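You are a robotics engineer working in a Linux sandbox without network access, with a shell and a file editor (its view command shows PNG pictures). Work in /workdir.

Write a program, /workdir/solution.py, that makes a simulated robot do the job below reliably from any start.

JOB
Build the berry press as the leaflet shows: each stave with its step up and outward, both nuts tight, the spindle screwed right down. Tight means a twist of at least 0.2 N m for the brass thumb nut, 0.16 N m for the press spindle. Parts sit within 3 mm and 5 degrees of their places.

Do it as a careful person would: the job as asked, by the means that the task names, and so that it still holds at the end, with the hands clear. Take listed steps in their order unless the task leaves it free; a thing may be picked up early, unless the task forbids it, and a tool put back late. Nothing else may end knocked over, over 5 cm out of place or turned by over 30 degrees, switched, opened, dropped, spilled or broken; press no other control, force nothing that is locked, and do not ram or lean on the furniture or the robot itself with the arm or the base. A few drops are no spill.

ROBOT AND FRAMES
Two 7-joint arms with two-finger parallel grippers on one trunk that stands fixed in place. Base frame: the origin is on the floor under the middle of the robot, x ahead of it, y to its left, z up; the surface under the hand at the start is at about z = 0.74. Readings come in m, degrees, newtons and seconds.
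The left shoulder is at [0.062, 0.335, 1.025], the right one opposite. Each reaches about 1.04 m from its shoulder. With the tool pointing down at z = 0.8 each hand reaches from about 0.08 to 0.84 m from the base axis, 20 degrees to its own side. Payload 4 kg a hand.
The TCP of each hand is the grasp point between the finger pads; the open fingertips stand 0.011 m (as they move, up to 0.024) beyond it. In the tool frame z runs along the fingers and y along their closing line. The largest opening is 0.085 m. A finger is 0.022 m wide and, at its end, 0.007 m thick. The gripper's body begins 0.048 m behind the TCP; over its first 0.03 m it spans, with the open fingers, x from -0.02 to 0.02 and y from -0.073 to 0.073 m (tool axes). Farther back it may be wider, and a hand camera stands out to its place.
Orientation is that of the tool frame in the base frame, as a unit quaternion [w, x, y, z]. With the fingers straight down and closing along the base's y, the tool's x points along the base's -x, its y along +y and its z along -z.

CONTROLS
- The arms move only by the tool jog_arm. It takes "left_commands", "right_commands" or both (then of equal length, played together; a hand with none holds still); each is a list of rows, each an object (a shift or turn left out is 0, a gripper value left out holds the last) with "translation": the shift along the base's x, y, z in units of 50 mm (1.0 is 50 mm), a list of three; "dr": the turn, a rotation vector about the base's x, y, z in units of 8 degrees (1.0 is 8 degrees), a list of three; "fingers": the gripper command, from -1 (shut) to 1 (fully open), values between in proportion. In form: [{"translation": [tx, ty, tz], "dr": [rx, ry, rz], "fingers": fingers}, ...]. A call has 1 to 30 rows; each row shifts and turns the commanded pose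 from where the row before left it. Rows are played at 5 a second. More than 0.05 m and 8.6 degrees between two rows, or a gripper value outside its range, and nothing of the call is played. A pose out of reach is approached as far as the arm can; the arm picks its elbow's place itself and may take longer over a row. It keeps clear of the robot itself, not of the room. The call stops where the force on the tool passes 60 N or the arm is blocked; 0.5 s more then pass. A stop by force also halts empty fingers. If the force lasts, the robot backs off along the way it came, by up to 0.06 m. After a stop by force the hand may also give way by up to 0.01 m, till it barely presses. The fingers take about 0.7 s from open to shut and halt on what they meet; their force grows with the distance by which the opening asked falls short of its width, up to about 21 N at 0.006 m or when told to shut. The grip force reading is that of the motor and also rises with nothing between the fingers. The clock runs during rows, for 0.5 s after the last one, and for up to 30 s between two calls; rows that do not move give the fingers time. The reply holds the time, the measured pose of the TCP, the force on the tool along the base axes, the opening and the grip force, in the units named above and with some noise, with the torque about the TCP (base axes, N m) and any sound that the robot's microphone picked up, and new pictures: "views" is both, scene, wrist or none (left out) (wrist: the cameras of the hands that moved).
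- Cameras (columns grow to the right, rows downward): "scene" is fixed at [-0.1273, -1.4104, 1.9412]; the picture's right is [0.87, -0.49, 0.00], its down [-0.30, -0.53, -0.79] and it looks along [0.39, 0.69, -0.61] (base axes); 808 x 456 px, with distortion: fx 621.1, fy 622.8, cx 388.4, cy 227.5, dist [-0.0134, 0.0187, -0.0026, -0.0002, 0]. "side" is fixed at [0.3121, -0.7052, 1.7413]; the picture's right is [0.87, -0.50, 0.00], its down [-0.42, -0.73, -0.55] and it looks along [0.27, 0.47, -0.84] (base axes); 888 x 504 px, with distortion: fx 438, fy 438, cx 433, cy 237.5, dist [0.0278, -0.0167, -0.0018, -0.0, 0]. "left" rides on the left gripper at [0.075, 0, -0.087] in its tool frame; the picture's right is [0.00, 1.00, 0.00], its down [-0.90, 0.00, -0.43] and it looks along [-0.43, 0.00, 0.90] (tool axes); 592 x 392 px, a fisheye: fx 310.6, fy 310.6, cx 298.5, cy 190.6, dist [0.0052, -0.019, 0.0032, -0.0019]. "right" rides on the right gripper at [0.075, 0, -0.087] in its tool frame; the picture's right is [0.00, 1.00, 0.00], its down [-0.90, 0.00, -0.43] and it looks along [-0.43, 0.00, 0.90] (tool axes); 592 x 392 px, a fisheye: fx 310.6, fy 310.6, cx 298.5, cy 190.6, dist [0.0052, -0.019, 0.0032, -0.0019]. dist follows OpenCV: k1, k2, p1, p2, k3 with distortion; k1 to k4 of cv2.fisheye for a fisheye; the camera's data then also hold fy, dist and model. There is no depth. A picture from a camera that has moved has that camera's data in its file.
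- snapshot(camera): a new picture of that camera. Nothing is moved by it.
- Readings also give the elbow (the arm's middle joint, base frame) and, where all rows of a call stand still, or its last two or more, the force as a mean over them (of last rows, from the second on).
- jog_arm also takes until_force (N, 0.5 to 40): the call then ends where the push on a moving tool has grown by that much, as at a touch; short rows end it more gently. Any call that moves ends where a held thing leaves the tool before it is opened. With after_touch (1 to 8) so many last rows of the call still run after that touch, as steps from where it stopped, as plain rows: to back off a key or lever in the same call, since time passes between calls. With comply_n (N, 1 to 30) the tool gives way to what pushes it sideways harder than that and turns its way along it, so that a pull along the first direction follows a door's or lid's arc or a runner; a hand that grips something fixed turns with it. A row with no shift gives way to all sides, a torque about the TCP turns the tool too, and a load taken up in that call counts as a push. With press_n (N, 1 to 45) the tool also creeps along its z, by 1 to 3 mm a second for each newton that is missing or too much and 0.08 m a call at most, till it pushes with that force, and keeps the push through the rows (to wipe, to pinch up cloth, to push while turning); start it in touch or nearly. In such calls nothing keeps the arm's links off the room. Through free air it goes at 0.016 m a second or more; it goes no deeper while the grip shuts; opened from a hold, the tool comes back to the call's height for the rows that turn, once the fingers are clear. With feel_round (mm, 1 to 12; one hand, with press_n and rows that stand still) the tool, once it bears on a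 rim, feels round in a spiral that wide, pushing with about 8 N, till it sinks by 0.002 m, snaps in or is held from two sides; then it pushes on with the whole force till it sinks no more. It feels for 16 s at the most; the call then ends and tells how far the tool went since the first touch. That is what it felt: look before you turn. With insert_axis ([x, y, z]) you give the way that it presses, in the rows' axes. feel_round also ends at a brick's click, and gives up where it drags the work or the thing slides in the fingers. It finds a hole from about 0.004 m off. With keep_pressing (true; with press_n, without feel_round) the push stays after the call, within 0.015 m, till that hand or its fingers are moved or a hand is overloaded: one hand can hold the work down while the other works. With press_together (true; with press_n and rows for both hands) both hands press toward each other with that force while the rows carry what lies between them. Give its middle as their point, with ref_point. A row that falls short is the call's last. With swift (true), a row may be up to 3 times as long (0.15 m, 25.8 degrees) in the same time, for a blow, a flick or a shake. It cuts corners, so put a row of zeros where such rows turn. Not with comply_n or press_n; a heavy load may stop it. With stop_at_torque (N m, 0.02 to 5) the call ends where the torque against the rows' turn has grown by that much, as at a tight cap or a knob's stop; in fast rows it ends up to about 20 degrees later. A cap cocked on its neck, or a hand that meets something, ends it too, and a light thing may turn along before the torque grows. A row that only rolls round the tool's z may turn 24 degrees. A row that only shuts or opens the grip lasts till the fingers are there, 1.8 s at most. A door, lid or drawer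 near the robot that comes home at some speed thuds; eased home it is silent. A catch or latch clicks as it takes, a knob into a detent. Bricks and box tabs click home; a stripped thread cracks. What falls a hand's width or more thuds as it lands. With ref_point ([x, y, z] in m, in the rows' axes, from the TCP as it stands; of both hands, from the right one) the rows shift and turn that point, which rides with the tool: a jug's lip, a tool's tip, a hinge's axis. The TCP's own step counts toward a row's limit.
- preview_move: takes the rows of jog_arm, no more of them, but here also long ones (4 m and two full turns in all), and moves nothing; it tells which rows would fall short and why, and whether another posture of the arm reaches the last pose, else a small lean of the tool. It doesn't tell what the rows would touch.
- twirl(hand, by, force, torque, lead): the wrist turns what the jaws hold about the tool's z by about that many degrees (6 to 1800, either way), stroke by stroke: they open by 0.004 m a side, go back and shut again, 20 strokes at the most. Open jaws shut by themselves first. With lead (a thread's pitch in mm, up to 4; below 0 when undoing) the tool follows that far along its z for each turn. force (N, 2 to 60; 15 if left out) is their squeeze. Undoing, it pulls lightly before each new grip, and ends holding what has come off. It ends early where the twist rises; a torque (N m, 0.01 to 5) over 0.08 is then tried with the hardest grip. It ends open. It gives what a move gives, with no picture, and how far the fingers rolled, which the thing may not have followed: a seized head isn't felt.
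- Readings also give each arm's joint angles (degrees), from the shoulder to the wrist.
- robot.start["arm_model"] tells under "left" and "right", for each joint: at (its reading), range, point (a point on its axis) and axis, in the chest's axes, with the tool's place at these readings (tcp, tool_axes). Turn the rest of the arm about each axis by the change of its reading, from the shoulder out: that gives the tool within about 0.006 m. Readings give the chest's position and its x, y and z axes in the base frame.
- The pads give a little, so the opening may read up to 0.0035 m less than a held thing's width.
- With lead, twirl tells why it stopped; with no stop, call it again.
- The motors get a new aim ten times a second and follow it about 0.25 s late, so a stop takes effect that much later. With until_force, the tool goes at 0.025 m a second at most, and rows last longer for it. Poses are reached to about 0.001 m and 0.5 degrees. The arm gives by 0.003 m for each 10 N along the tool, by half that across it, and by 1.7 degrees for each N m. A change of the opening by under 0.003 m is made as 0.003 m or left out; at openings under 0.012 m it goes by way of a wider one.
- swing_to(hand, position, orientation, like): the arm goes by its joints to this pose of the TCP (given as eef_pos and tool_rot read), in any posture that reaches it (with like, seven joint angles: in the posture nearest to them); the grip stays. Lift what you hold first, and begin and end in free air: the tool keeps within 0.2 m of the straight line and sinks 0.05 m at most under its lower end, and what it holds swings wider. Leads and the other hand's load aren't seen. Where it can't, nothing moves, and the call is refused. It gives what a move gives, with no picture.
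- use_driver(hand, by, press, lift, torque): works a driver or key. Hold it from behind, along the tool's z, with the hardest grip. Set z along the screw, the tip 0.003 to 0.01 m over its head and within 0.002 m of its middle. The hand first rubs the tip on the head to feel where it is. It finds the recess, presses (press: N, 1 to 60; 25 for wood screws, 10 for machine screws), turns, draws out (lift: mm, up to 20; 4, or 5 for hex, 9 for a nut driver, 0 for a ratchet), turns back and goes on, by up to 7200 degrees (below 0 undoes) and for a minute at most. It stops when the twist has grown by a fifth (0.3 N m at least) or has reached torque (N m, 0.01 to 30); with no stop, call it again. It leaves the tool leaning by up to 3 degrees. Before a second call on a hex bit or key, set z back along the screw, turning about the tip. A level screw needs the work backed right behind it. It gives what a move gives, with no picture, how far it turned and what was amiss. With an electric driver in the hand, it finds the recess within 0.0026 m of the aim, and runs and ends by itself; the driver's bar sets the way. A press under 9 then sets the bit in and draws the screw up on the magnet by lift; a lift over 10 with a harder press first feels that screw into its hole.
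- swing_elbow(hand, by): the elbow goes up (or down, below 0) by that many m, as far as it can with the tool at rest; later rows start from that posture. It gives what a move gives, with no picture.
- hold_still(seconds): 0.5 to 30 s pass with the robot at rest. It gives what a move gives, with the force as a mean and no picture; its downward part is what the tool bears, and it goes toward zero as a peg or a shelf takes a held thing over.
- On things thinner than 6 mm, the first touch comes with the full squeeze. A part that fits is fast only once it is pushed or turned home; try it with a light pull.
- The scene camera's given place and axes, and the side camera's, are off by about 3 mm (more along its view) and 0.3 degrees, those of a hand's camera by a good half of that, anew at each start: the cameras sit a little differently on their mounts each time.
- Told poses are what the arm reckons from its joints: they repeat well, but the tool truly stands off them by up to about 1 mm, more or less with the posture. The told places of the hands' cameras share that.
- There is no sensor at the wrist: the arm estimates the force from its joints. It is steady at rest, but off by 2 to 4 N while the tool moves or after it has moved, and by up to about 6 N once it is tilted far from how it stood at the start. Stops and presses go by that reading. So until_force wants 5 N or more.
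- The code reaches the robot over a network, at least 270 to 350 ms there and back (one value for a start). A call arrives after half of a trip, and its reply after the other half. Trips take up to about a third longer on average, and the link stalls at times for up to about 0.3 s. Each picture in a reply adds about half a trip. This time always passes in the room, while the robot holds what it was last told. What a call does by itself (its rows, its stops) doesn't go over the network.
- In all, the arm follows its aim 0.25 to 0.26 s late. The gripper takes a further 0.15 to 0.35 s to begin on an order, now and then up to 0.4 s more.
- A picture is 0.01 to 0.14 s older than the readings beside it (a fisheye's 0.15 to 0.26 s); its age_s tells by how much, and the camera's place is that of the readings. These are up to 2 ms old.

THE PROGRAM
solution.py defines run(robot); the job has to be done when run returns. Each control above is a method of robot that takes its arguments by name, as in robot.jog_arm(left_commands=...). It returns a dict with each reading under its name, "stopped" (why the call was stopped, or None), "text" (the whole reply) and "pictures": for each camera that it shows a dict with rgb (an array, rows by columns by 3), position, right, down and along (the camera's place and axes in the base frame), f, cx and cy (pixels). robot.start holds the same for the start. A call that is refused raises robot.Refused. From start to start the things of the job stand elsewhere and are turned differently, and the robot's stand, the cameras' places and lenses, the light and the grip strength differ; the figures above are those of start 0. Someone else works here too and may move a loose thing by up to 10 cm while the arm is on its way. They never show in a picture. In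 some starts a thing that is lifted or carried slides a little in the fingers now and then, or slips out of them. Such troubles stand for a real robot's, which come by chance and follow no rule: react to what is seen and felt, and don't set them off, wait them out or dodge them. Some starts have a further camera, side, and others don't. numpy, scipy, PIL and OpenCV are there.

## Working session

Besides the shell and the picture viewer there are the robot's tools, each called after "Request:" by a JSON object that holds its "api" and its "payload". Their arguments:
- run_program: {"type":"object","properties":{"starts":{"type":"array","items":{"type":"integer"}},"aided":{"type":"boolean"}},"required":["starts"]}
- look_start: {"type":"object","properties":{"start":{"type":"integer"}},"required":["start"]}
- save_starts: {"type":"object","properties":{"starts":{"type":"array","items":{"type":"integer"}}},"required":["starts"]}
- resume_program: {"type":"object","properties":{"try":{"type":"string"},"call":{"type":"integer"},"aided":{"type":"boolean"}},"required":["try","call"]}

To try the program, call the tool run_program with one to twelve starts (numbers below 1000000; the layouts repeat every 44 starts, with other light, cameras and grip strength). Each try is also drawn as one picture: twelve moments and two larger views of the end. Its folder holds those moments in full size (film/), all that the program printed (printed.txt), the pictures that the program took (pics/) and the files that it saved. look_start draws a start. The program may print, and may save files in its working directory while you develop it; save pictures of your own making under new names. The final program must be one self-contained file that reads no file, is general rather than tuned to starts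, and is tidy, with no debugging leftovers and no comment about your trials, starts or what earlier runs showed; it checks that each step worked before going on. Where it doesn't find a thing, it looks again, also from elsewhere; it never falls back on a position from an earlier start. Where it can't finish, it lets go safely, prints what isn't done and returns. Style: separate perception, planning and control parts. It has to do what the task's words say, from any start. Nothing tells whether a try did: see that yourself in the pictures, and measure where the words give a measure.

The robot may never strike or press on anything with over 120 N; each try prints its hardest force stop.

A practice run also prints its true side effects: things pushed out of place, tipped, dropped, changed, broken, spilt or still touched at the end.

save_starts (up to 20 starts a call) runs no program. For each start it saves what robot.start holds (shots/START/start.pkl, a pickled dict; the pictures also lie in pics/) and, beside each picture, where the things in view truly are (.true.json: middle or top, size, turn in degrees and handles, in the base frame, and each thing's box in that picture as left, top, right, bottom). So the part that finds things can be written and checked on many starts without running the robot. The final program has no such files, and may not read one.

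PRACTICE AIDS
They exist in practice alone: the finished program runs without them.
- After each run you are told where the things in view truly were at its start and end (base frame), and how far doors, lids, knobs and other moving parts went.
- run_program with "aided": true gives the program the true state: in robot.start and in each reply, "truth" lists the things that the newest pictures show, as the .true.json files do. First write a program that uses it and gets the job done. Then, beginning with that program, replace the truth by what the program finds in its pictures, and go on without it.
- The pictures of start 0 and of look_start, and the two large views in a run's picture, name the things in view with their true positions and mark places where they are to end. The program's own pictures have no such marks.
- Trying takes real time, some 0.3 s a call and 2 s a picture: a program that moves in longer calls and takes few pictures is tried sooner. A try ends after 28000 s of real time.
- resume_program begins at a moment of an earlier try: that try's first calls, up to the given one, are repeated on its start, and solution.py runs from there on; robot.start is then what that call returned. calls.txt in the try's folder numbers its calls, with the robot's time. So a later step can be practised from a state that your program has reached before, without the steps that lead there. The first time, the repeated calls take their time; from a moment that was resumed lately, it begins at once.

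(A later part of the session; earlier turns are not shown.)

```bash
cd /workdir; cat src/c_vision.py src/d_scene.py
```

```text
# =====================================================================================
# Perception
# =====================================================================================

CAMERA = frame((0.075, 0, -0.087)) @ turned((0, -25.5, 0)) @ frame(yaw=90)
WARM = np.array([0.7, 0.2, -0.7])
GREEN = np.array([-0.55, 0.6, -0.55])
BRIGHT = np.array([0.58, 0.58, 0.58])


class View:
    """One picture of a hand's fisheye camera, with the hand's pose at that moment."""

    def __init__(self, picture, tcp, opening, mount=np.eye(4)):
        self.rgb = np.asarray(picture["rgb"], np.float32)
        self.focal = np.array([picture["f"], picture.get("fy", picture["f"])])
        self.centre = np.array([picture["cx"], picture["cy"]])
        self.dist = np.asarray(picture["dist"], float)
        u, _, vt = np.linalg.svd(np.array([picture["right"], picture["down"], picture["along"]]).T)
        self.tool = frame(tcp)
        self.tool[:3, :3] = u @ vt @ CAMERA[:3, :3].T
        self.opening, self.mount = opening, mount
        self._free = None

    @property
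    def pose(self):
        return self.tool @ CAMERA @ self.mount

    @property
    def eye(self):
        return place_of(self.pose)

    def _stretch(self, angle):
        square = angle * angle
        k = self.dist
        return 1 + square * (k[0] + square * (k[1] + square * (k[2] + square * k[3])))

    def project(self, points, pose=None):
        q = apply(inverse(self.pose if pose is None else pose), points)
        r = np.maximum(np.hypot(q[..., 0], q[..., 1]), 1e-12)
        angle = np.minimum(np.arctan2(r, q[..., 2]), 1.4)
        return q[..., :2] * (angle * self._stretch(angle) / r)[..., None] * self.focal + self.centre

    def rays(self, pixels):
        flat = (np.asarray(pixels, float) - self.centre) / self.focal
        r = np.maximum(np.linalg.norm(flat, axis=-1), 1e-12)
        angle = r
        for _ in range(6):
            angle = r / self._stretch(np.minimum(angle, 1.4))
        local = np.concatenate([flat * (np.sin(angle) / r)[..., None], np.cos(angle)[..., None]], axis=-1)
        return local @ self.pose[:3, :3].T

    def on_level(self, pixels, z):
        rays = self.rays(pixels)
        return self.eye + rays * ((z - self.eye[2]) / np.minimum(rays[..., 2], -1e-3))[..., None]

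    @property
    def free(self):
        """1 where the picture shows the room, 0 on the own fingers and beyond the lens."""
        if self._free is None:
            height, width = self.rgb.shape[:2]
            covered = np.ones((height, width), np.uint8)
            cv2.circle(covered, tuple(int(c) for c in self.centre), int(1.04 * self.focal[0]), 0, -1)
            solids = gripper(self.tool, self.opening).solids
            for group in (solids[:1], solids[1:4], solids[4:5], solids[5:8]):
                self.blot(covered, np.vstack([apply(self.tool @ s.pose, s.surface(0.02)) for s in group]))
            covered[int(self.centre[1] + 0.53 * self.focal[1]):] = 1
            self._free = 1 - cv2.dilate(covered, np.ones((5, 5), np.uint8)).astype(np.float32)
        return self._free

    def silhouette(self, thing):
        covered = np.zeros(self.rgb.shape[:2], np.uint8)
        for solid in thing.solids:
            self.blot(covered, apply(thing.pose @ solid.pose, solid.surface(0.01)))
        return cv2.dilate(covered, np.ones((3, 3), np.uint8))

    def hide(self, thing):
        """Leaves the pixels round a thing in the hand out of all measurements."""
        self._free = self.free * (1 - cv2.dilate(self.silhouette(thing), np.ones((15, 15), np.uint8)))

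    def blot(self, mask, points):
        """Marks the convex hull of these points in a mask of the picture's size."""
        cv2.fillConvexPoly(mask, cv2.convexHull(np.round(self.project(points)).astype(np.int32)), 1)

    @staticmethod
    def sample(image, pixels):
        """The image at these pixels; zero beyond its borders."""
        pixels = np.asarray(pixels, np.float32)
        count = pixels[..., 0].size
        grid = np.zeros((max(1, -(-count // 1024)) * 1024, 2), np.float32)
        grid[:count] = pixels.reshape(-1, 2)
        values = cv2.remap(image, grid.reshape(-1, 1024, 2), None, cv2.INTER_LINEAR)
        return values.reshape(-1, *image.shape[2:])[:count].reshape(pixels.shape[:-1] + image.shape[2:])

    def shows(self, points, things=()):
        """Which of the points are in the picture and hidden by none of the things."""
        seen = self.sample(self.free, self.project(points)) > 0.99
        sight = points - self.eye
        short = 1 - 0.001 / np.linalg.norm(sight, axis=1)
        for thing in things:
            seen &= thing.entries(self.eye, sight).min(axis=0) > short
        return seen


def nudge(step):
    """A small change of pose from three shifts and a rotation vector."""
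    return frame(step[:3]) @ turned(step[3:])


def visible_outline(thing, view, others):
    """Points on the thing's silhouette in this view, with their image normals pointing inward."""
    spacing = max(0.0012, 0.007 * np.linalg.norm(place_of(thing.pose) - view.eye))
    points, normals = [np.zeros((0, 3))], [np.zeros((0, 2))]
    for solid in thing.solids:
        place = thing.pose @ solid.pose
        rows = solid.outline(apply(inverse(place), view.eye), spacing) if solid.paint else []
        if not len(rows):
            continue
        point = apply(place, rows[:, 0])
        tangent, inward = rows[:, 1] @ place[:3, :3].T, rows[:, 2] @ place[:3, :3].T
        keep = view.shows(point - 0.0002 * inward, [thing, *others])
        behind = thing.entries(view.eye, point - 0.0006 * inward - view.eye)
        for other, entry in zip(thing.solids, behind):
            if other is not solid and other.paint == solid.paint:
                keep &= ~np.isfinite(entry)
        pixel = view.project(point)
        along = unit(view.project(point + 1e-4 * tangent) - pixel)
        normal = np.stack([-along[:, 1], along[:, 0]], axis=1)
        normal *= np.where(np.sum(normal * (view.project(point + 1e-4 * inward) - pixel), axis=1) < 0, -1, 1)[:, None]
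        points.append(point[keep])
        normals.append(normal[keep])
    return np.vstack(points), np.vstack(normals)


def find_edges(view, pixels, normals, radius, contrast):
    """The strongest colour step along each normal: its offset in pixels and its strength."""
    offsets = np.arange(-radius - 1.5, radius + 1.75, 0.5)
    line = pixels[:, None] + offsets[None, :, None] * normals[:, None]
    along = np.stack([normals[:, 1], -normals[:, 0]], axis=1)[:, None]
    profile = sum(view.sample(view.rgb, line + t * along) for t in (-1, 0, 1)) / 3
    change = profile[:, 4:] + profile[:, 3:-1] - profile[:, 1:-3] - profile[:, :-4]
    strength = np.linalg.norm(change, axis=2) / 2
    if contrast is not None:
        strength *= np.clip(3 * (change @ contrast) / (2 * strength + 1e-6), 0, 1)
    free = view.sample(view.free, line) > 0.99
    strength *= free[:, 4:] & free[:, :-4]
    offsets = offsets[2:-2]
    inner = strength[:, 1:-1]
    peaks = inner * ((inner >= strength[:, :-2]) & (inner > strength[:, 2:]))
    best = np.argmax(np.sqrt(peaks) * np.exp(-0.3 * (offsets[1:-1] / radius) ** 2), axis=1)
    rows = np.arange(len(pixels))
    a, b, c = strength[rows, best], strength[rows, best + 1], strength[rows, best + 2]
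    fine = np.clip(0.5 * (a - c) / np.minimum(a - 2 * b + c, -1e-6), -0.5, 0.5)
    return offsets[best + 1] + 0.5 * fine, peaks[rows, best]


def find_spots(view, points, size, radius):
    """The pixel of a dark spot of this size near each point, and how distinct it is."""
    scale = view.focal[0] * size / np.linalg.norm(points.mean(axis=0) - view.eye)
    sigma = max(0.9, 0.3 * scale)
    grey = np.log(view.rgb.mean(axis=2) + 8)
    depth = cv2.GaussianBlur(grey, (0, 0), 2.2 * sigma) - cv2.GaussianBlur(grey, (0, 0), sigma)
    span = np.arange(-radius - 1, radius + 2)
    window = np.round(view.project(points))[:, None, None] + np.stack(np.meshgrid(span, span), axis=-1)
    values = view.sample(depth, window)
    rows = np.arange(len(points))
    i, j = np.unravel_index(values[:, 1:-1, 1:-1].reshape(len(points), -1).argmax(axis=1), (len(span) - 2,) * 2)
    i, j = i + 1, j + 1
    top = values[rows, i, j]
    fine, is_peak = [], np.ones(len(points), bool)
    for a, c in ((values[rows, i, j - 1], values[rows, i, j + 1]), (values[rows, i - 1, j], values[rows, i + 1, j])):
        fine.append(np.clip(0.5 * (a - c) / np.minimum(a - 2 * top + c, -1e-6), -0.5, 0.5))
        is_peak &= (top >= a) & (top >= c)
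    return window[rows, i, j] + np.stack(fine, axis=1), top * is_peak


class Fit:
    """A fitted pose; support is the share of the expected marks that were found in their places."""

    def __init__(self, pose, support, count):
        self.pose, self.support, self.count = pose, support, count

    def good(self, support=0.5, count=12):
        return self.support >= support and self.count >= count


def edge_marks(thing, view, others, radius, contrast):
    points, normals = visible_outline(thing, view, others)
    if not len(points):
        return points, normals, normals, np.zeros(0)
    pixels = view.project(points)
    offset, strength = find_edges(view, pixels, normals, radius, contrast)
    return points, pixels + offset[:, None] * normals, normals, np.clip((strength - 6) / 18, 0, 1)


def spot_marks(thing, view, others, radius, spots, size):
    points = apply(thing.pose, spots)
    points = points[view.shows(points + 0.0005 * thing.pose[:3, 2], [thing, *others])]
    if not len(points):
        return points, np.zeros((0, 2)), np.zeros((0, 2)), np.zeros(0)
    pixels, depth = find_spots(view, points, size, int(math.ceil(radius)))
    normals = np.repeat(np.eye(2), len(points), axis=0)
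    return np.tile(points, (2, 1)), np.tile(pixels, (2, 1)), normals, np.tile(np.clip((depth - 0.015) / 0.03, 0, 1), 2)


def fit_pose(thing, views, freedom, marks, radii=(5, 3, 2), pivot=None):
    """Moves the thing till its marks lie where the pictures show them.

    `marks(thing, view, radius)` gives points, the pixels found for them, the directions in
    which these count, and weights. `freedom` is how far the thing may be expected to shift
    and turn, along and about the axes of `pivot`.
    """
    pivot = thing.pose if pivot is None else pivot
    freedom, back = np.array(freedom, float), inverse(pivot)
    free, state = np.flatnonzero(freedom), np.zeros(6)
    support, count = 0.0, 0

    def motion(values):
        return pivot @ nudge(values * freedom) @ back

    for radius in radii:
        now = motion(state)
        found = [marks(thing.at(now @ thing.pose), view, radius) for view in views]
        weights = np.concatenate([f[3] for f in found])
        count = len(weights)
        if count < 4:
            break

        def misses(values):
            move = motion(values) @ inverse(now)
            return np.concatenate([np.sum((view.project(apply(move, points)) - pixels) * normals, axis=1)
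                                   for view, (points, pixels, normals, _) in zip(views, found)])

        for scale in (0.6 * radius, 0.4 * radius, 0.25 * radius, 0.25 * radius):
            miss = misses(state)
            slopes = np.stack([(misses(state + 1e-3 * np.eye(6)[k]) - miss) / 1e-3 for k in free], axis=1)
            weighted = slopes * (weights / (1 + (miss / scale) ** 2) ** 2)[:, None]
            state[free] -= np.linalg.solve(weighted.T @ slopes + np.eye(len(free)), weighted.T @ miss + state[free])
        support = float(np.mean((np.abs(misses(state)) < 1.0) & (weights > 0.2)))
    return Fit(motion(state) @ thing.pose, support, count)


def fit_outline(thing, views, freedom, others=(), contrast=None, radii=(5, 3, 2), pivot=None):
    return fit_pose(thing, views, freedom, lambda t, v, r: edge_marks(t, v, others, r, contrast), radii, pivot)


def fit_holes(pan, views, freedom, others=(), radii=(3, 2), pivot=None):
    return fit_pose(pan, views, freedom, lambda t, v, r: spot_marks(t, v, others, r, PAN_HOLES, 0.003), radii, pivot)


def calibrate_mount(views, pan):
    """The camera's true seat on the hand, from views of the pan's holes with the hand turned."""
    seen = []
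    for view in views:
        fit = fit_holes(pan, [view], (0.004, 0.004, 0.002, 0, 0, 3), radii=(4, 3, 2))
        if fit.good(0.7, 40):
            points = apply(fit.pose, PAN_HOLES)
            shown = view.shows(points + 0.0005 * UP)
            seen.append((view, PAN_HOLES[shown], find_spots(view, points[shown], 0.003, 2)[0]))
    if len(seen) < 3:
        raise Trouble("the pan's holes were not seen well enough")
    spread = np.array([0.002, 0.002, 0.003, 0.2, 0.2, 0.2])

    def pan_pose(x):
        return pan.pose @ frame((x[6] * 0.001, x[7] * 0.001, 0), x[8])

    def misses(x):
        mount = nudge(x[:6] * spread)
        return np.concatenate([(view.project(apply(pan_pose(x), holes), view.tool @ CAMERA @ mount) - pixels).ravel()
                               for view, holes, pixels in seen] + [0.7 * x[:6]])

    best = least_squares(misses, np.zeros(9), loss="soft_l1", f_scale=0.5).x
    return nudge(best[:6] * spread), pan_pose(best)


CELL = 0.003
CELLS = np.stack(np.meshgrid(np.arange(0.2, 1.1, CELL), np.arange(-0.9, 0.8, CELL), indexing="ij"), axis=-1)
LEVELS = (0.005, 0.011, 0.021, 0.034, 0.06, 0.09, 0.118)
HUE = {"base": "warm", "rack": "warm", "block": "warm", "stamp": "warm", "post": "warm", "stave": "warm",
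       "nut": "brass", "beam": "green", "hoop": "green", "pan": "plain", "spindle": "plain", "leaflet": "plain"}
CONTRAST = {kind: {"warm": WARM, "brass": WARM, "green": GREEN}.get(hue) for kind, hue in HUE.items()}
PLAIN_SHAPES = {"base": SHAPES["base"][:1], "pan": [Tube(0.06, (0.015, 0.025))],
                "leaflet": [Box((0, 0.02), (-0.21, 0.21), (0, 0.006))]}
ON_TABLE = (0.004, 0.004, 0, 0, 0, 4)


def hues(view):
    """How far each pixel is of each hue, judged against the table's own colour."""
    log = np.log(cv2.GaussianBlur(view.rgb, (0, 0), 0.7) + 6)
    warmth, green = log[..., 0] - log[..., 2], log[..., 1] - (log[..., 0] + log[..., 2]) / 2
    free = view.free > 0
    bluest = free & (warmth < np.percentile(warmth[free], 25))
    warmth, green = warmth - np.median(warmth[bluest]), green - np.median(green[bluest])
    return {"table": (1 - ramp(warmth, 0.25, 0.35)),
            "warm": ramp(warmth, 0.55, 0.85),
            "brass": ramp(warmth, 0.45, 0.75) * ramp(green, 0.13, 0.25),
            "green": ramp(green, 0.08, 0.22) * (1 - ramp(warmth, 0.4, 0.6)),
            "plain": ramp(warmth, 0.2, 0.35) * (1 - ramp(warmth, 0.8, 1.0))}


@functools.lru_cache(maxsize=None)
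def template(kind, rest, yaw):
    """For each level that cuts the thing: which cells lie in it, and which in a band round it."""
    thing = Thing(kind, frame(yaw=yaw) @ REST_POSES[kind][rest], PLAIN_SHAPES.get(kind))
    count = int(np.abs(thing.surface(0.02)[:, :2]).max() / CELL) + 7
    axis = CELL * np.arange(-count, count + 1)
    cuts = {}
    for level in LEVELS:
        points = np.stack(np.meshgrid(axis, axis, [level], indexing="ij"), axis=-1)[:, :, 0]
        inside = (thing.distance(points) < 0.0003).astype(np.uint8)
        if inside.any():
            away = CELL * cv2.distanceTransform(1 - inside, cv2.DIST_L2, 5)
            cuts[level] = inside.astype(np.float32), ((away > 0.005) & (away < 0.015)).astype(np.float32)
    return cuts


class Survey:
    """Views of the whole table, in which things are found by their hue and bulk."""

    def __init__(self, views):
        self.views = views
        self.hues = [hues(view) for view in views]
        self.pixels = {level: [self._cell_pixels(view, level) for view in views] for level in LEVELS}
        self.table = self._find_table()
        self.open = [self._on_table(view) for view in views]

    @staticmethod
    def _cell_pixels(view, level):
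        return view.project(np.dstack([CELLS, np.full(CELLS.shape[:2], TABLE_Z + level)])).astype(np.float32)

    def _levelled(self, images, level):
        return np.array([cv2.remap(image, pixels, None, cv2.INTER_LINEAR)
                         for image, pixels in zip(images, self.pixels[level])])

    def _find_table(self):
        """The corners of the table's top."""
        seen = self._levelled([view.free for view in self.views], LEVELS[0])
        blue = (seen * self._levelled([hue["table"] for hue in self.hues], LEVELS[0])).sum(axis=0)
        mask = cv2.morphologyEx((blue > 0.7 * seen.sum(axis=0) + 0.1).astype(np.uint8), cv2.MORPH_OPEN, np.ones((9, 9)))
        _, labels, stats, _ = cv2.connectedComponentsWithStats(mask)
        if len(stats) < 2:
            raise Trouble("the table is not seen")
        cells = CELLS[labels == 1 + stats[1:, cv2.CC_STAT_AREA].argmax()]
        return cv2.boxPoints(cv2.minAreaRect(cells.astype(np.float32)))

    def _on_table(self, view):
        """1 where a pixel of the view looks at the table or at something on it."""
        rows, columns = np.indices(view.free.shape)
        places = view.on_level(np.dstack([columns, rows]), TABLE_Z)
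        return view.free * (inset(self.table, places) > 0.002).astype(np.float32)

    def discount(self, thing):
        """Leaves the pixels that show this thing out of further searches."""
        for view, mask in zip(self.views, self.open):
            mask *= 1 - view.silhouette(thing)

    def _evidence(self, hue, level):
        """For each cell: whether the views show the hue there on the whole, and whether all of them do."""
        seen = self._levelled(self.open, level)
        shown = self._levelled([hues[hue] for hues in self.hues], level)
        mean = ((seen * shown).sum(axis=0) + 0.01) / (seen.sum(axis=0) + 0.1)
        return mean, np.minimum(mean, np.where(seen > 0.9, shown, 1).min(axis=0))

    def guesses(self, kind, count=3):
        """The likeliest places of a thing of this kind, each as a score up to 1 and the thing."""
        evidence = functools.lru_cache(maxsize=None)(lambda level: self._evidence(HUE[kind], level))
        best, choice = np.full(CELLS.shape[:2], -1.0), np.zeros(CELLS.shape[:2], int)
        options = [(rest, yaw) for rest in range(len(REST_POSES[kind])) for yaw in search_yaws(kind, rest)]
        for index, (rest, yaw) in enumerate(options):
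            cuts = template(kind, rest, yaw)
            area, band_area = (sum(cut[k].sum() for cut in cuts.values()) for k in (0, 1))
            score = sum(cv2.filter2D(evidence(level)[0], -1, inside / area)
                        - cv2.filter2D(evidence(level)[1], -1, band / band_area) for level, (inside, band) in cuts.items())
            choice[score > best] = index
            best = np.maximum(best, score)
        found = []
        for _ in range(count):
            cell = np.unravel_index(best.argmax(), best.shape)
            rest, yaw = options[choice[cell]]
            found.append((best[cell], Thing(kind, frame((*CELLS[cell], TABLE_Z), yaw) @ REST_POSES[kind][rest])))
            best[np.linalg.norm(CELLS - CELLS[cell], axis=-1) < 0.025] = -1
        return found

    def share(self, hue, points, others):
        """How much of the hue the views show at each of these points."""
        seen = np.array([view.shows(points, others) for view in self.views])
        shown = np.array([view.sample(hues[hue], view.project(points)) for view, hues in zip(self.views, self.hues)])
        return (seen * shown).sum(axis=0) / (seen.sum(axis=0) + 0.1)

    def fitted(self, thing, others):
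        return fit_outline(thing, self.views, ON_TABLE, others, CONTRAST[thing.kind], (4, 3, 2), frame(place_of(thing.pose)))

    def turned_right(self, thing, others):
        """Settles what a thing's bulk leaves open: where the base's close pins, the spout and the steps point."""
        if thing.kind == "pan":
            spout = sum(self.share("plain", apply(thing.pose, ring(r, 0.014, 180)), others) for r in (0.078, 0.085, 0.092))
            return thing.pose @ frame(yaw=2 * np.argmax(sum(np.roll(spout, k) for k in range(-2, 3))))
        poses = [thing.pose, thing.pose @ frame(yaw=180)]
        if thing.kind == "base":
            pins = [(x, y, BASE_TOP + z) for x, y in PINS for z in (0.004, 0.008)]
            return max(poses, key=lambda pose: self.share("brass", apply(pose, pins), others).sum())
        if thing.kind == "rack":
            return max(poses, key=lambda pose: self.fitted(filled_rack(pose), others).support)
        return thing.pose

    def confirms(self, thing, others):
        """Whether the thing is still where it is thought to be."""
        fit = self.fitted(thing, others)
        return fit.good(0.35) and gap(fit.pose, thing.pose) < 0.006

    def find(self, kind, others):
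        """A thing of this kind that is not among the others, or None."""
        best, best_merit = None, 0.9
        for score, guess in self.guesses(kind):
            if score > 0.3 and score + 1 > best_merit:
                fit = self.fitted(guess, others)
                if fit.count >= 12 and score + fit.support > best_merit:
                    best, best_merit = guess.at(fit.pose), score + fit.support
        if best is not None and kind in ("base", "pan", "rack"):
            best.pose = self.turned_right(best, others)
            best.pose = self.fitted(filled_rack(best.pose) if kind == "rack" else best, others).pose
        return best


def search_yaws(kind, rest):
    if rest == 0 and kind in ("hoop", "stamp", "post", "nut", "pan"):
        return (0,)
    return {"base": range(0, 180, 4), "rack": range(90, 270, 4), "beam": range(0, 180, 4), "block": range(0, 90, 10),
            "leaflet": range(-40, 41, 3)}.get(kind, range(0, 360, 10))


STAVES = [f"stave {k}" for k in range(1, 11)]
POSTS, NUTS = ["post 1", "post 2"], ["nut 1", "nut 2"]
LOOSE = ["pan", "beam", "hoop", "stamp", "block", *POSTS, *STAVES, "spindle", *NUTS]


def kind_of(name):
    return name.split()[0]


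class Scene:
    """What is known of the table and of the things on it, by name. Held things are not in it.

    `fitted` names the parts that have been checked in their places in the press.
    """

    def __init__(self):
        self.things, self.fitted, self.table = {}, set(), None

    def __getitem__(self, name):
        return self.things[name]

    def others(self, *names):
        return [thing for name, thing in self.things.items() if name not in names]

    def obstacles(self, *names):
        return np.vstack([thing.surface() for thing in self.others(*names)])

    def riders(self, name):
        """The parts that move when this thing does."""
        if name == "rack" and name in self.things:
            return [stave for stave in STAVES if stave in self.things
                    and self[name].distance(place_of(self[stave].pose)) < 0]
        return list(self.fitted) if name == "base" else []

    def put(self, name, pose):
        motion = pose @ inverse(self[name].pose)
        for moved in (name, *self.riders(name)):
            self[moved].pose = motion @ self[moved].pose

    def _confirmed(self, name, survey):
        return name in self.things and survey.confirms(self[name], self.others(name))

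    def update(self, survey, held):
        """Checks all things against a survey and searches for those that are not where they were."""
        self.table = survey.table
        for name in ("base", "leaflet", "rack"):
            found = None if self._confirmed(name, survey) else survey.find(name, self.others(name, *self.riders(name)))
            if found is not None and name in self.things:
                turn = 0 if abs(wrap(yaw_of(found.pose) - yaw_of(self[name].pose))) < 90 else 180
                self.put(name, found.pose @ frame(yaw=turn))
            elif found is not None:
                self.things[name] = found
                if name == "rack":
                    self.things.update(zip(STAVES, (Thing("stave", found.pose @ slot) for slot in RACK_SLOTS)))
            if name in self.things:
                survey.discount(self[name])
        lost = [name for name in LOOSE if name not in (*self.fitted, *held) and not self._confirmed(name, survey)]
        self.things = {name: thing for name, thing in self.things.items() if name not in lost}
        for thing in self.others("base", "leaflet", "rack"):
            survey.discount(thing)
        for name in lost:
            found = survey.find(kind_of(name), self.others())
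            if found is not None:
                self.things[name] = found
                survey.discount(found)
```

```bash
cd /workdir; cat src/e_planning.py
```

```text
# =====================================================================================
# Planning
# =====================================================================================

SHOULDER = {"left": np.array([0.06, 0.33, 1.025]), "right": np.array([0.06, -0.33, 1.025])}
UPPER_ARM, FOREARM, WRIST_TO_TCP = 0.4208, 0.3143, 0.3095
POINTING_DOWN = np.diag([1.0, -1.0, -1.0, 1.0])


def tool_pose(position, yaw, lean=(0, 0, 0)):
    """The tool pointing down with its camera toward `yaw`, then leant by a level rotation vector."""
    return frame(position) @ turned(lean) @ frame(yaw=yaw) @ POINTING_DOWN


def leaning(toward, angle):
    """The lean that makes the fingers point toward this bearing."""
    return angle * heading(toward - 90)


def lean_and_yaw(pose):
    axis = np.cross(-UP, pose[:3, 2])
    lean = unit(axis) * math.degrees(math.atan2(np.linalg.norm(axis), -pose[2, 2]))
    return lean, yaw_of(turned(-lean) @ pose)


def wrist_of(pose):
    return pose[:3, 3] - WRIST_TO_TCP * pose[:3, 2]


def azimuth(side, position):
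    return bearing(position - SHOULDER[side])


def unwound_yaw(side, pose):
    """The tool's yaw, counted so that turning between two such values never meets the wrist's end."""
    middle = azimuth(side, wrist_of(pose))
    return middle + wrap(lean_and_yaw(pose)[1] - middle)


def line_between(side, start, end, pace):
    """Poses along a straight move, each within one row's limits of the one before."""
    lean_a, lean_b = lean_and_yaw(start)[0], lean_and_yaw(end)[0]
    yaw_a, yaw_b = unwound_yaw(side, start), unwound_yaw(side, end)
    if abs(wrap(yaw_b - yaw_a)) < 15:
        yaw_b = yaw_a + wrap(yaw_b - yaw_a)
    turn = abs(yaw_b - yaw_a) + np.linalg.norm(lean_b - lean_a)
    way = end[:3, 3] - start[:3, 3]
    count = max(1, math.ceil(np.linalg.norm(way) / pace - 1e-6), math.ceil(turn / 8.0))
    return [tool_pose(start[:3, 3] + t * way, yaw_a + t * (yaw_b - yaw_a), lean_a + t * (lean_b - lean_a))
            for t in np.arange(1, count + 1) / count]


def easy_joints(side, pose):
    """Joint angles for this pose with the elbow straight up, near enough to choose a posture by."""
    span = wrist_of(pose) - SHOULDER[side]
    length = min(np.linalg.norm(span), UPPER_ARM + FOREARM - 1e-6)
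    rise = math.degrees(math.atan2(span[2], math.hypot(span[0], span[1])))
    at_shoulder = math.acos(np.clip((UPPER_ARM ** 2 + length ** 2 - FOREARM ** 2) / (2 * UPPER_ARM * length), -1, 1))
    at_elbow = math.acos(np.clip((UPPER_ARM ** 2 + FOREARM ** 2 - length ** 2) / (2 * UPPER_ARM * FOREARM), -1, 1))
    shoulder, elbow = 90 - rise - math.degrees(at_shoulder), 180 - math.degrees(at_elbow)
    rest = inverse(frame(yaw=bearing(span)) @ turned((0, shoulder + elbow, 0))) @ pose @ frame(yaw=180)
    bend = math.degrees(math.acos(np.clip(rest[2, 2], -1, 1)))
    roll = bearing(rest[:3, 2])
    if abs(roll) > 110:
        roll, bend = wrap(roll + 180), -bend
    twist = yaw_of(inverse(frame(yaw=roll) @ turned((0, bend, 0))) @ rest)
    sign = 1 if side == "left" else -1
    return [-sign * bearing(span), shoulder, 0.0, elbow, sign * roll, bend, sign * twist]


def strain(side, pose):
    """0 for an easy pose, growing toward the arm's limits; 1 or more where it is out of reach."""
    joints = easy_joints(side, pose)
    length = np.linalg.norm(wrist_of(pose) - SHOULDER[side])
    return max(0.0, (length - 0.66) / 0.062, (joints[3] - 130) / 14, (abs(joints[5]) - 98) / 15,
               (20 - joints[5]) / 15, (abs(joints[6]) - 120) / 45, (abs(joints[0]) - 70) / 50)


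def effort(side, pose):
    """How little the arm likes this pose; infinite out of reach."""
    load = strain(side, pose)
    turn = wrap(lean_and_yaw(pose)[1] - azimuth(side, wrist_of(pose)))
    return math.inf if load >= 1 else load ** 2 + 0.3 * (turn / 180) ** 2 + 0.3 * ((180 - tilt_of(pose)) / 45) ** 2


def clearance(body, pose, points):
    """The least distance of a body, given in the frame of the tool at `pose`, from the points and the table."""
    local = apply(inverse(pose), points)
    local = local[(np.abs(local[:, :2]).max(axis=1) < 0.16) & (local[:, 2] < 0.16)]
    room = body.at(pose @ body.pose).surface(0.03)[:, 2].min() - TABLE_Z
    return min(room, body.distance(local).min()) if len(local) else room


def within_reach(side, pose):
    inward = -0.01 * heading(azimuth(side, wrist_of(pose)))
    for _ in range(30):
        if np.linalg.norm(wrist_of(pose) - SHOULDER[side]) < 0.718:
            break
        pose = shifted(pose, inward)
    return pose


def route(side, start, end, body, points, margin=0.02):
    """Corners of a way from start to end that keeps the body off the points: up, across and down."""
    def passable(a, b, room):
        return all(strain(side, pose) < 1.1 and clearance(body, pose, points) >= room
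                   for pose in line_between(side, a, b, 0.015))

    def corner(pose, height):
        return within_reach(side, raised(pose, max(0.0, height - pose[2, 3])))

    if passable(start, end, margin) and clearance(body, start, points) >= margin:
        return [end]
    near_start, near_end = (min(0.004, clearance(body, pose, points) - 0.001) for pose in (start, end))
    for room in (margin, 0.4 * margin):
        for height in np.arange(min(start[2, 3], end[2, 3]), 1.16, 0.02):
            a, b = corner(start, height), corner(end, height)
            if (clearance(body, a, points) >= room and clearance(body, b, points) >= room and passable(a, b, room)
                    and passable(start, a, near_start) and passable(b, end, near_end)):
                return [a, b, end]
    raise Trouble("there is no free way for the hand")


LOOKOUTS = ((0.36, 0.5, 30), (0.68, 0.44, 25), (0.68, 0.12, 25), (0.52, 0.28, 25), (0.36, 0.15, 30))


def lookouts(side, attempt):
    """Poses from which a hand sees its half of the table; they differ from attempt to attempt."""
    sign = 1 if side == "left" else -1
    back, aside, yaw = ((0, 0, 0), (0.04, 0.08, 25), (0.02, -0.07, -25))[attempt % 3]
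    return [tool_pose((x - back * (x > 0.4), sign * (y + aside), 1.07), sign * yaw, leaning(0, lean)) for x, y, lean in LOOKOUTS]


def viewpoint(point, yaw, lean, distance):
    """The tool pose whose camera has the point in sight at this distance, clear of the fingers."""
    return tool_pose(point, yaw, lean) @ frame((0.225 * distance - 0.075, 0, 0.087 - 0.974 * distance))


def choose_viewpoint(side, point, turn, distance, body, points):
    """A viewpoint with the camera turned by `turn` from the far side of the point."""
    toward = azimuth(side, point)
    poses = [(viewpoint(point, toward + turn, leaning(toward, lean), distance + more), more)
             for lean in (0, 12, 24, 36) for more in (0, 0.03, 0.06, 0.1)]
    for cost, pose in sorted(((effort(side, pose) + 4 * more, pose) for pose, more in poses), key=lambda pair: pair[0]):
        if math.isfinite(cost) and clearance(body, pose, points) > 0.021:
            return pose
    raise Trouble(f"the {side} hand has no room to look")


class Grip:
    """A tool pose in a part's frame. The tool's axis runs through `centre`, leant about the closing
    line, and the fingertips end `beyond` it. The fingers come `play` wider than the part is there."""

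    def __init__(self, centre, beyond, yaw, lean, width, play):
        self.pose = backed(tool_pose(centre, yaw, leaning(yaw, lean)), fingertip(width) - beyond)
        self.width, self.opening = width, width + play

    def off_table(self, pose):
        """This grip of a part at `pose`, drawn back till the fingertips clear the table; None if that is too far."""
        tool, side = pose @ self.pose, self.opening / 2 + 0.0075
        tips = apply(tool, [(x, y, fingertip(self.width)) for x in (-0.011, 0.011) for y in (-side, side)])
        back = max(0.0, TABLE_Z + TIP_HEIGHT - tips[:, 2].min()) / max(-tool[2, 2], 0.01)
        grip = copy.copy(self)
        grip.pose = backed(self.pose, back)
        return grip if back < 0.0125 and tool[2, 2] < -0.3 else None


TIP_HEIGHT = 0.0025
ALL_ROUND = range(0, 360, 30)
LEANS = range(-120, 121, 15)
RIM_MIDDLE, HOOP_MIDDLE = PAN_RADIUS - PAN_WALL / 2, HOOP_RADIUS - HOOP_WALL / 2


def low_grip(place, yaw, lean, width, play):
    """A grip of a flat part, with the fingertips just over the table."""
    return Grip(np.add(place, (TIP_HEIGHT + 0.011 * abs(math.sin(math.radians(lean)))) * UP), 0, yaw, lean, width, play)


def rim_grips(bearings, height):
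    return [Grip(RIM_MIDDLE * heading(a) + height * UP, 0, a + turn, 0, PAN_WALL, 0.01) for a in bearings for turn in (-90, 90)]


def fitting_grips(kind):
    """Grips with which a part can be put into its place."""
    if kind == "pan":
        return rim_grips((36, 144, 180, 216, 324), 0.016)
    if kind == "stave":
        return [Grip((TAB_MIDDLE, 0, STAVE_STEP + 0.003), 0, yaw, 0, 0.007, 0.012) for yaw in (-90, 90)]
    if kind == "hoop":
        return [Grip(HOOP_MIDDLE * heading(a) + 0.009 * UP, 0, a + turn, 0, HOOP_WALL, 0.012)
                for a in ALL_ROUND for turn in (-90, 90)]
    if kind == "stamp":
        return [Grip((0, 0, STAMP_HEIGHT - 0.008), 0.01, yaw, 0, 0.028, 0.014) for yaw in ALL_ROUND]
    if kind == "post":
        return [Grip((0, 0, POST_HEIGHT - 0.025), 0.01, yaw, lean, 0.03, 0.016) for yaw in ALL_ROUND for lean in (0, 20)]
    if kind == "beam":
        return [low_grip((0, 0, 0), yaw, 0, 0.034, 0.016) for yaw in (0, 180)]
    if kind == "nut":
        return [low_grip((0, 0, 0), yaw, 0, 0.026, 0.014) for yaw in ALL_ROUND]
    return [Grip((0, 0, BAR_Z), 0.002, 0, 60, BAR_LENGTH, 0.014)]


def moving_grips(kind):
    """Grips with which a part can be set down elsewhere. Leaning ones reach farther and stand a lying part up."""
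    slight = (0, 15, -15, 30, -30, 45, -45)
    if kind == "pan":
        return rim_grips(range(36, 360, 36), 0.016)
    if kind == "stave":
        return [Grip((0, 0, z), 0.006, yaw, lean, width, 0.012) for lean in LEANS
                for yaw, z, width in ((0, 0.07, 0.02), (180, 0.07, 0.02), (90, 0.06, 0.012), (-90, 0.06, 0.012))]
    if kind == "hoop":
        return [low_grip(HOOP_MIDDLE * heading(a), a + turn, lean, HOOP_WALL, 0.012)
                for a in ALL_ROUND for turn in (-90, 90) for lean in slight]
    if kind == "stamp":
        return [Grip((0, 0, 0.065), 0.01, yaw, lean, 0.028, 0.016) for yaw in ALL_ROUND for lean in LEANS]
    if kind == "post":
        return [Grip((0, 0, 0.09), 0.01, yaw, lean, 0.03, 0.016) for yaw in ALL_ROUND for lean in LEANS]
    if kind == "beam":
        return [low_grip((x, 0, 0), yaw, lean, 0.034, play) for x in (0, -0.025, 0.025) for yaw in (0, 180)
                for lean in slight[:5] for play in (0.016, 0.008)]
    if kind == "nut":
        return [low_grip((0, 0, 0), yaw, lean, 0.026, 0.014) for yaw in ALL_ROUND for lean in slight[:5]]
    return [Grip((0, 0, z), 0.006, yaw, lean, 0.012, 0.012) for z in (0.047, 0.035) for yaw in (0, 180) for lean in LEANS]


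def has_room(pose, opening, points, room=0.003):
    """Whether the hand can stand at this pose and come to it along its axis."""
    hand = gripper(np.eye(4), opening)
    return all(clearance(hand, backed(pose, by), points) >= (room if by else 0.5 * room) for by in (0, 0.02, 0.05))


def choose_goal(side, grip, goals, rise, points, extras=0.0):
    """The index of the easiest goal for a part in this grip that comes down by `rise`, and its cost."""
    costs = np.array([max(effort(side, goal @ grip.pose), effort(side, raised(goal @ grip.pose, rise))) for goal in goals])
    costs += extras
    for index in np.argsort(costs):
        if math.isfinite(costs[index]) and has_room(goals[index] @ grip.pose, grip.width + 0.009, points):
            return index, costs[index]
    return None, math.inf


def choose_grip(thing, grips, points, follow_up, sides=tuple(SHOULDER)):
    """The hand and grip that take the thing most easily. `follow_up(side, grip)` is the cost of what comes after."""
    options = []
    for side, grip in itertools.product(sides, filter(None, (grip.off_table(thing.pose) for grip in grips))):
        pose = thing.pose @ grip.pose
        options.append((max(effort(side, pose), effort(side, raised(pose, 0.03))), side, grip))
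    best, weighed = (math.inf, None, None), 0
    for cost, side, grip in sorted(options, key=lambda option: option[0]):
        if cost >= best[0] or weighed >= 24:
            break
        pose = thing.pose @ grip.pose
        if has_room(pose, grip.opening, points):
            cramped = max(0.0, 0.012 - gripper(pose, grip.opening).distance(points).min()) / 0.03
            total = cost + cramped + 20 * max(0.0, 0.012 - grip.opening + grip.width) + follow_up(side, grip)
            weighed += math.isfinite(total)
            if total < best[0]:
                best = (total, side, grip)
    return best[1:]


def free_spots(side, thing, upright, points, table, count=4):
    """Handy poses on the bare table for a thing, and what each costs. It ends upright or, lying as
    it does now, with its foot away from the shoulder."""
    places = CELLS[::7, ::7].reshape(-1, 2)
    reach = np.linalg.norm(places - SHOULDER[side][:2], axis=1)
    places, reach = (values[(reach > 0.3) & (reach < 0.62)] for values in (places, reach))
    rest = np.eye(4) if upright else frame(yaw=-bearing(-thing.pose[:3, 2])) @ shifted(thing.pose, -place_of(thing.pose) * (1, 1, 0) - TABLE_Z * UP)
    tree, yaws, costs = cKDTree(points[:, :2]), np.array(ALL_ROUND), []
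    for yaw in yaws:
        footprint = places[:, None] + np.unique(thing.at(frame(yaw=yaw) @ rest).surface(0.02)[:, :2].round(3), axis=0)
        room = tree.query(footprint, distance_upper_bound=0.08)[0].min(axis=1)
        cost = (10 * np.maximum(0, 0.07 - room) + 3 * np.maximum(0, reach - 0.52)
                + 0.7 * np.linalg.norm(places - thing.pose[:2, 3], axis=1))
        away = np.degrees(np.arctan2(*(places - SHOULDER[side][:2]).T[::-1]))
        fits = (room > 0.02) & (inset(table, footprint).min(axis=1) > 0.025) & (upright | (np.abs(wrap(yaw - away)) < 50))
        costs.append(np.where(fits, cost, np.inf))
    costs, spots, extras = np.array(costs), [], []
    for _ in range(count):
        index = costs.min(axis=0).argmin()
        for yaw, cost in zip(yaws, costs[:, index]):
            if math.isfinite(cost):
                spots.append(frame((*places[index], TABLE_Z), yaw) @ rest)
                extras.append(cost)
        costs[:, np.linalg.norm(places - places[index], axis=1) < 0.07] = np.inf
    return spots, np.array(extras)


def plan_move(thing, points, kept_clear, table):
    """Hand, grip and goal for setting a part down in a handier place, upright if that can be done."""
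    lying = tilt_of(thing.pose) > 45
    for upright in [True] * (thing.kind != "spindle") + [False] * lying:
        spots = {side: free_spots(side, thing, upright, np.vstack([points, kept_clear]), table) for side in SHOULDER}

        def placing(side, grip):
            return choose_goal(side, grip, spots[side][0], 0.04, points, spots[side][1])

        side, grip = choose_grip(thing, moving_grips(thing.kind), points, lambda s, g: placing(s, g)[1])
        if side is not None:
            return side, grip, spots[side][0][placing(side, grip)[0]]
    raise Trouble(f"no hand can move the {thing.kind}")


CARRY_HEIGHT = 0.045
RODS = [frame((0, y, 0)) for y in (ROD_Y, -ROD_Y)]


def in_the_way(scene, site):
    """The things that the base would meet on its way to a site, or that would stand too close to it there."""
    base = scene["base"]
    board = Thing("base", base.pose, [Box((-0.08, 0.08), (-0.125, 0.125), (-0.1, 0.3))])
    names = []
    for name, thing in scene.things.items():
        if name == "base" or name in scene.fitted or gap(thing.pose, site) > 0.6:
            continue
        points = thing.surface(0.02)
        tall = points[:, 2].max() > TABLE_Z + CARRY_HEIGHT - 0.012
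        start = board.distance(points).min()
        passing = min(board.at(blend(base.pose, site, share)).distance(points).min() for share in (0.1, 0.2, 0.35, 0.5, 0.7, 0.85))
        if board.at(site).distance(points).min() < (0.035 if tall else 0.025) or (tall and passing < min(0.015, start - 0.002)):
            names.append(name)
    return names


def choose_site(scene):
    """Where the base is to stand so that both hands can work on it, and what has to make way for that."""
    base, options = scene["base"], []
    corners = [(x, y, 0) for x in (-0.08, 0.08) for y in (-0.125, 0.125)]
    sites = [frame((x, y, TABLE_Z), yaw_of(base.pose) + turn) for x in np.arange(0.42, 0.58, 0.01)
             for y in np.arange(-0.1, 0.101, 0.02) for turn in (0, -15, 15, -30, 30, -50, 50, -70, 70)]
    for site in [base.pose, *sites]:
        stretch = max(gap(site @ rod, frame(shoulder)) for rod in RODS for shoulder in SHOULDER.values())
        if stretch < 0.665 and inset(scene.table, apply(site, corners)).min() > 0.008:
            turn = abs(wrap(yaw_of(site) - yaw_of(base.pose)))
            options.append(((max(0.0, stretch - 0.595) / 0.035) ** 2 + 2 * gap(site, base.pose) + (turn / 60) ** 2
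                            + 0.3 * (site is not base.pose), site))
    best = (math.inf, None, None)
    for cost, site in sorted(options, key=lambda option: option[0]):
        if cost >= best[0]:
            break
        names = [] if site is base.pose else in_the_way(scene, site)
        total = cost + sum({"pan": 1.0, "block": math.inf, "rack": math.inf, "leaflet": math.inf}.get(name, 0.3) for name in names)
        if total < best[0]:
            best = (total, site, names)
    if best[1] is None:
        raise Trouble("there is no place for the base within reach")
    return best[1:]


def plan_carry(base, site, points):
    """For each hand, a grip on one of the base's rods that serves all the way to the site."""
    stations = [base.pose, raised(base.pose, CARRY_HEIGHT), raised(blend(base.pose, site, 0.5), CARRY_HEIGHT),
                raised(site, CARRY_HEIGHT)]

    def choices(side, rod):
        grips = [Grip(apply(rod, (0, 0, ROD_TOP - 0.02)), 0.025, yaw, lean, 0.008, 0.024)
                 for yaw in ALL_ROUND for lean in (0, 15, -15, 30, -30)]
        costs = [max(effort(side, pose @ grip.pose) for pose in stations) for grip in grips]
        return [(costs[k], grips[k]) for k in np.argsort(costs)[:16] if math.isfinite(costs[k])
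                and all(has_room(pose @ grips[k].pose, grips[k].opening, points, 0.012) for pose in (base.pose, site))]

    pairs = [(a[0] + b[0], a[1], b[1]) for rods in (RODS, RODS[::-1])
             for a, b in itertools.product(choices("left", rods[0]), choices("right", rods[1]))]
    for _, left, right in sorted(pairs, key=lambda pair: pair[0]):
        if all(gripper(backed(left.pose, by), left.opening).distance(
                gripper(backed(right.pose, by), right.opening).surface(0.015)).min() > 0.05 for by in (0, 0.06)):
            return {"left": left, "right": right}
    raise Trouble("the hands cannot carry the base")
```

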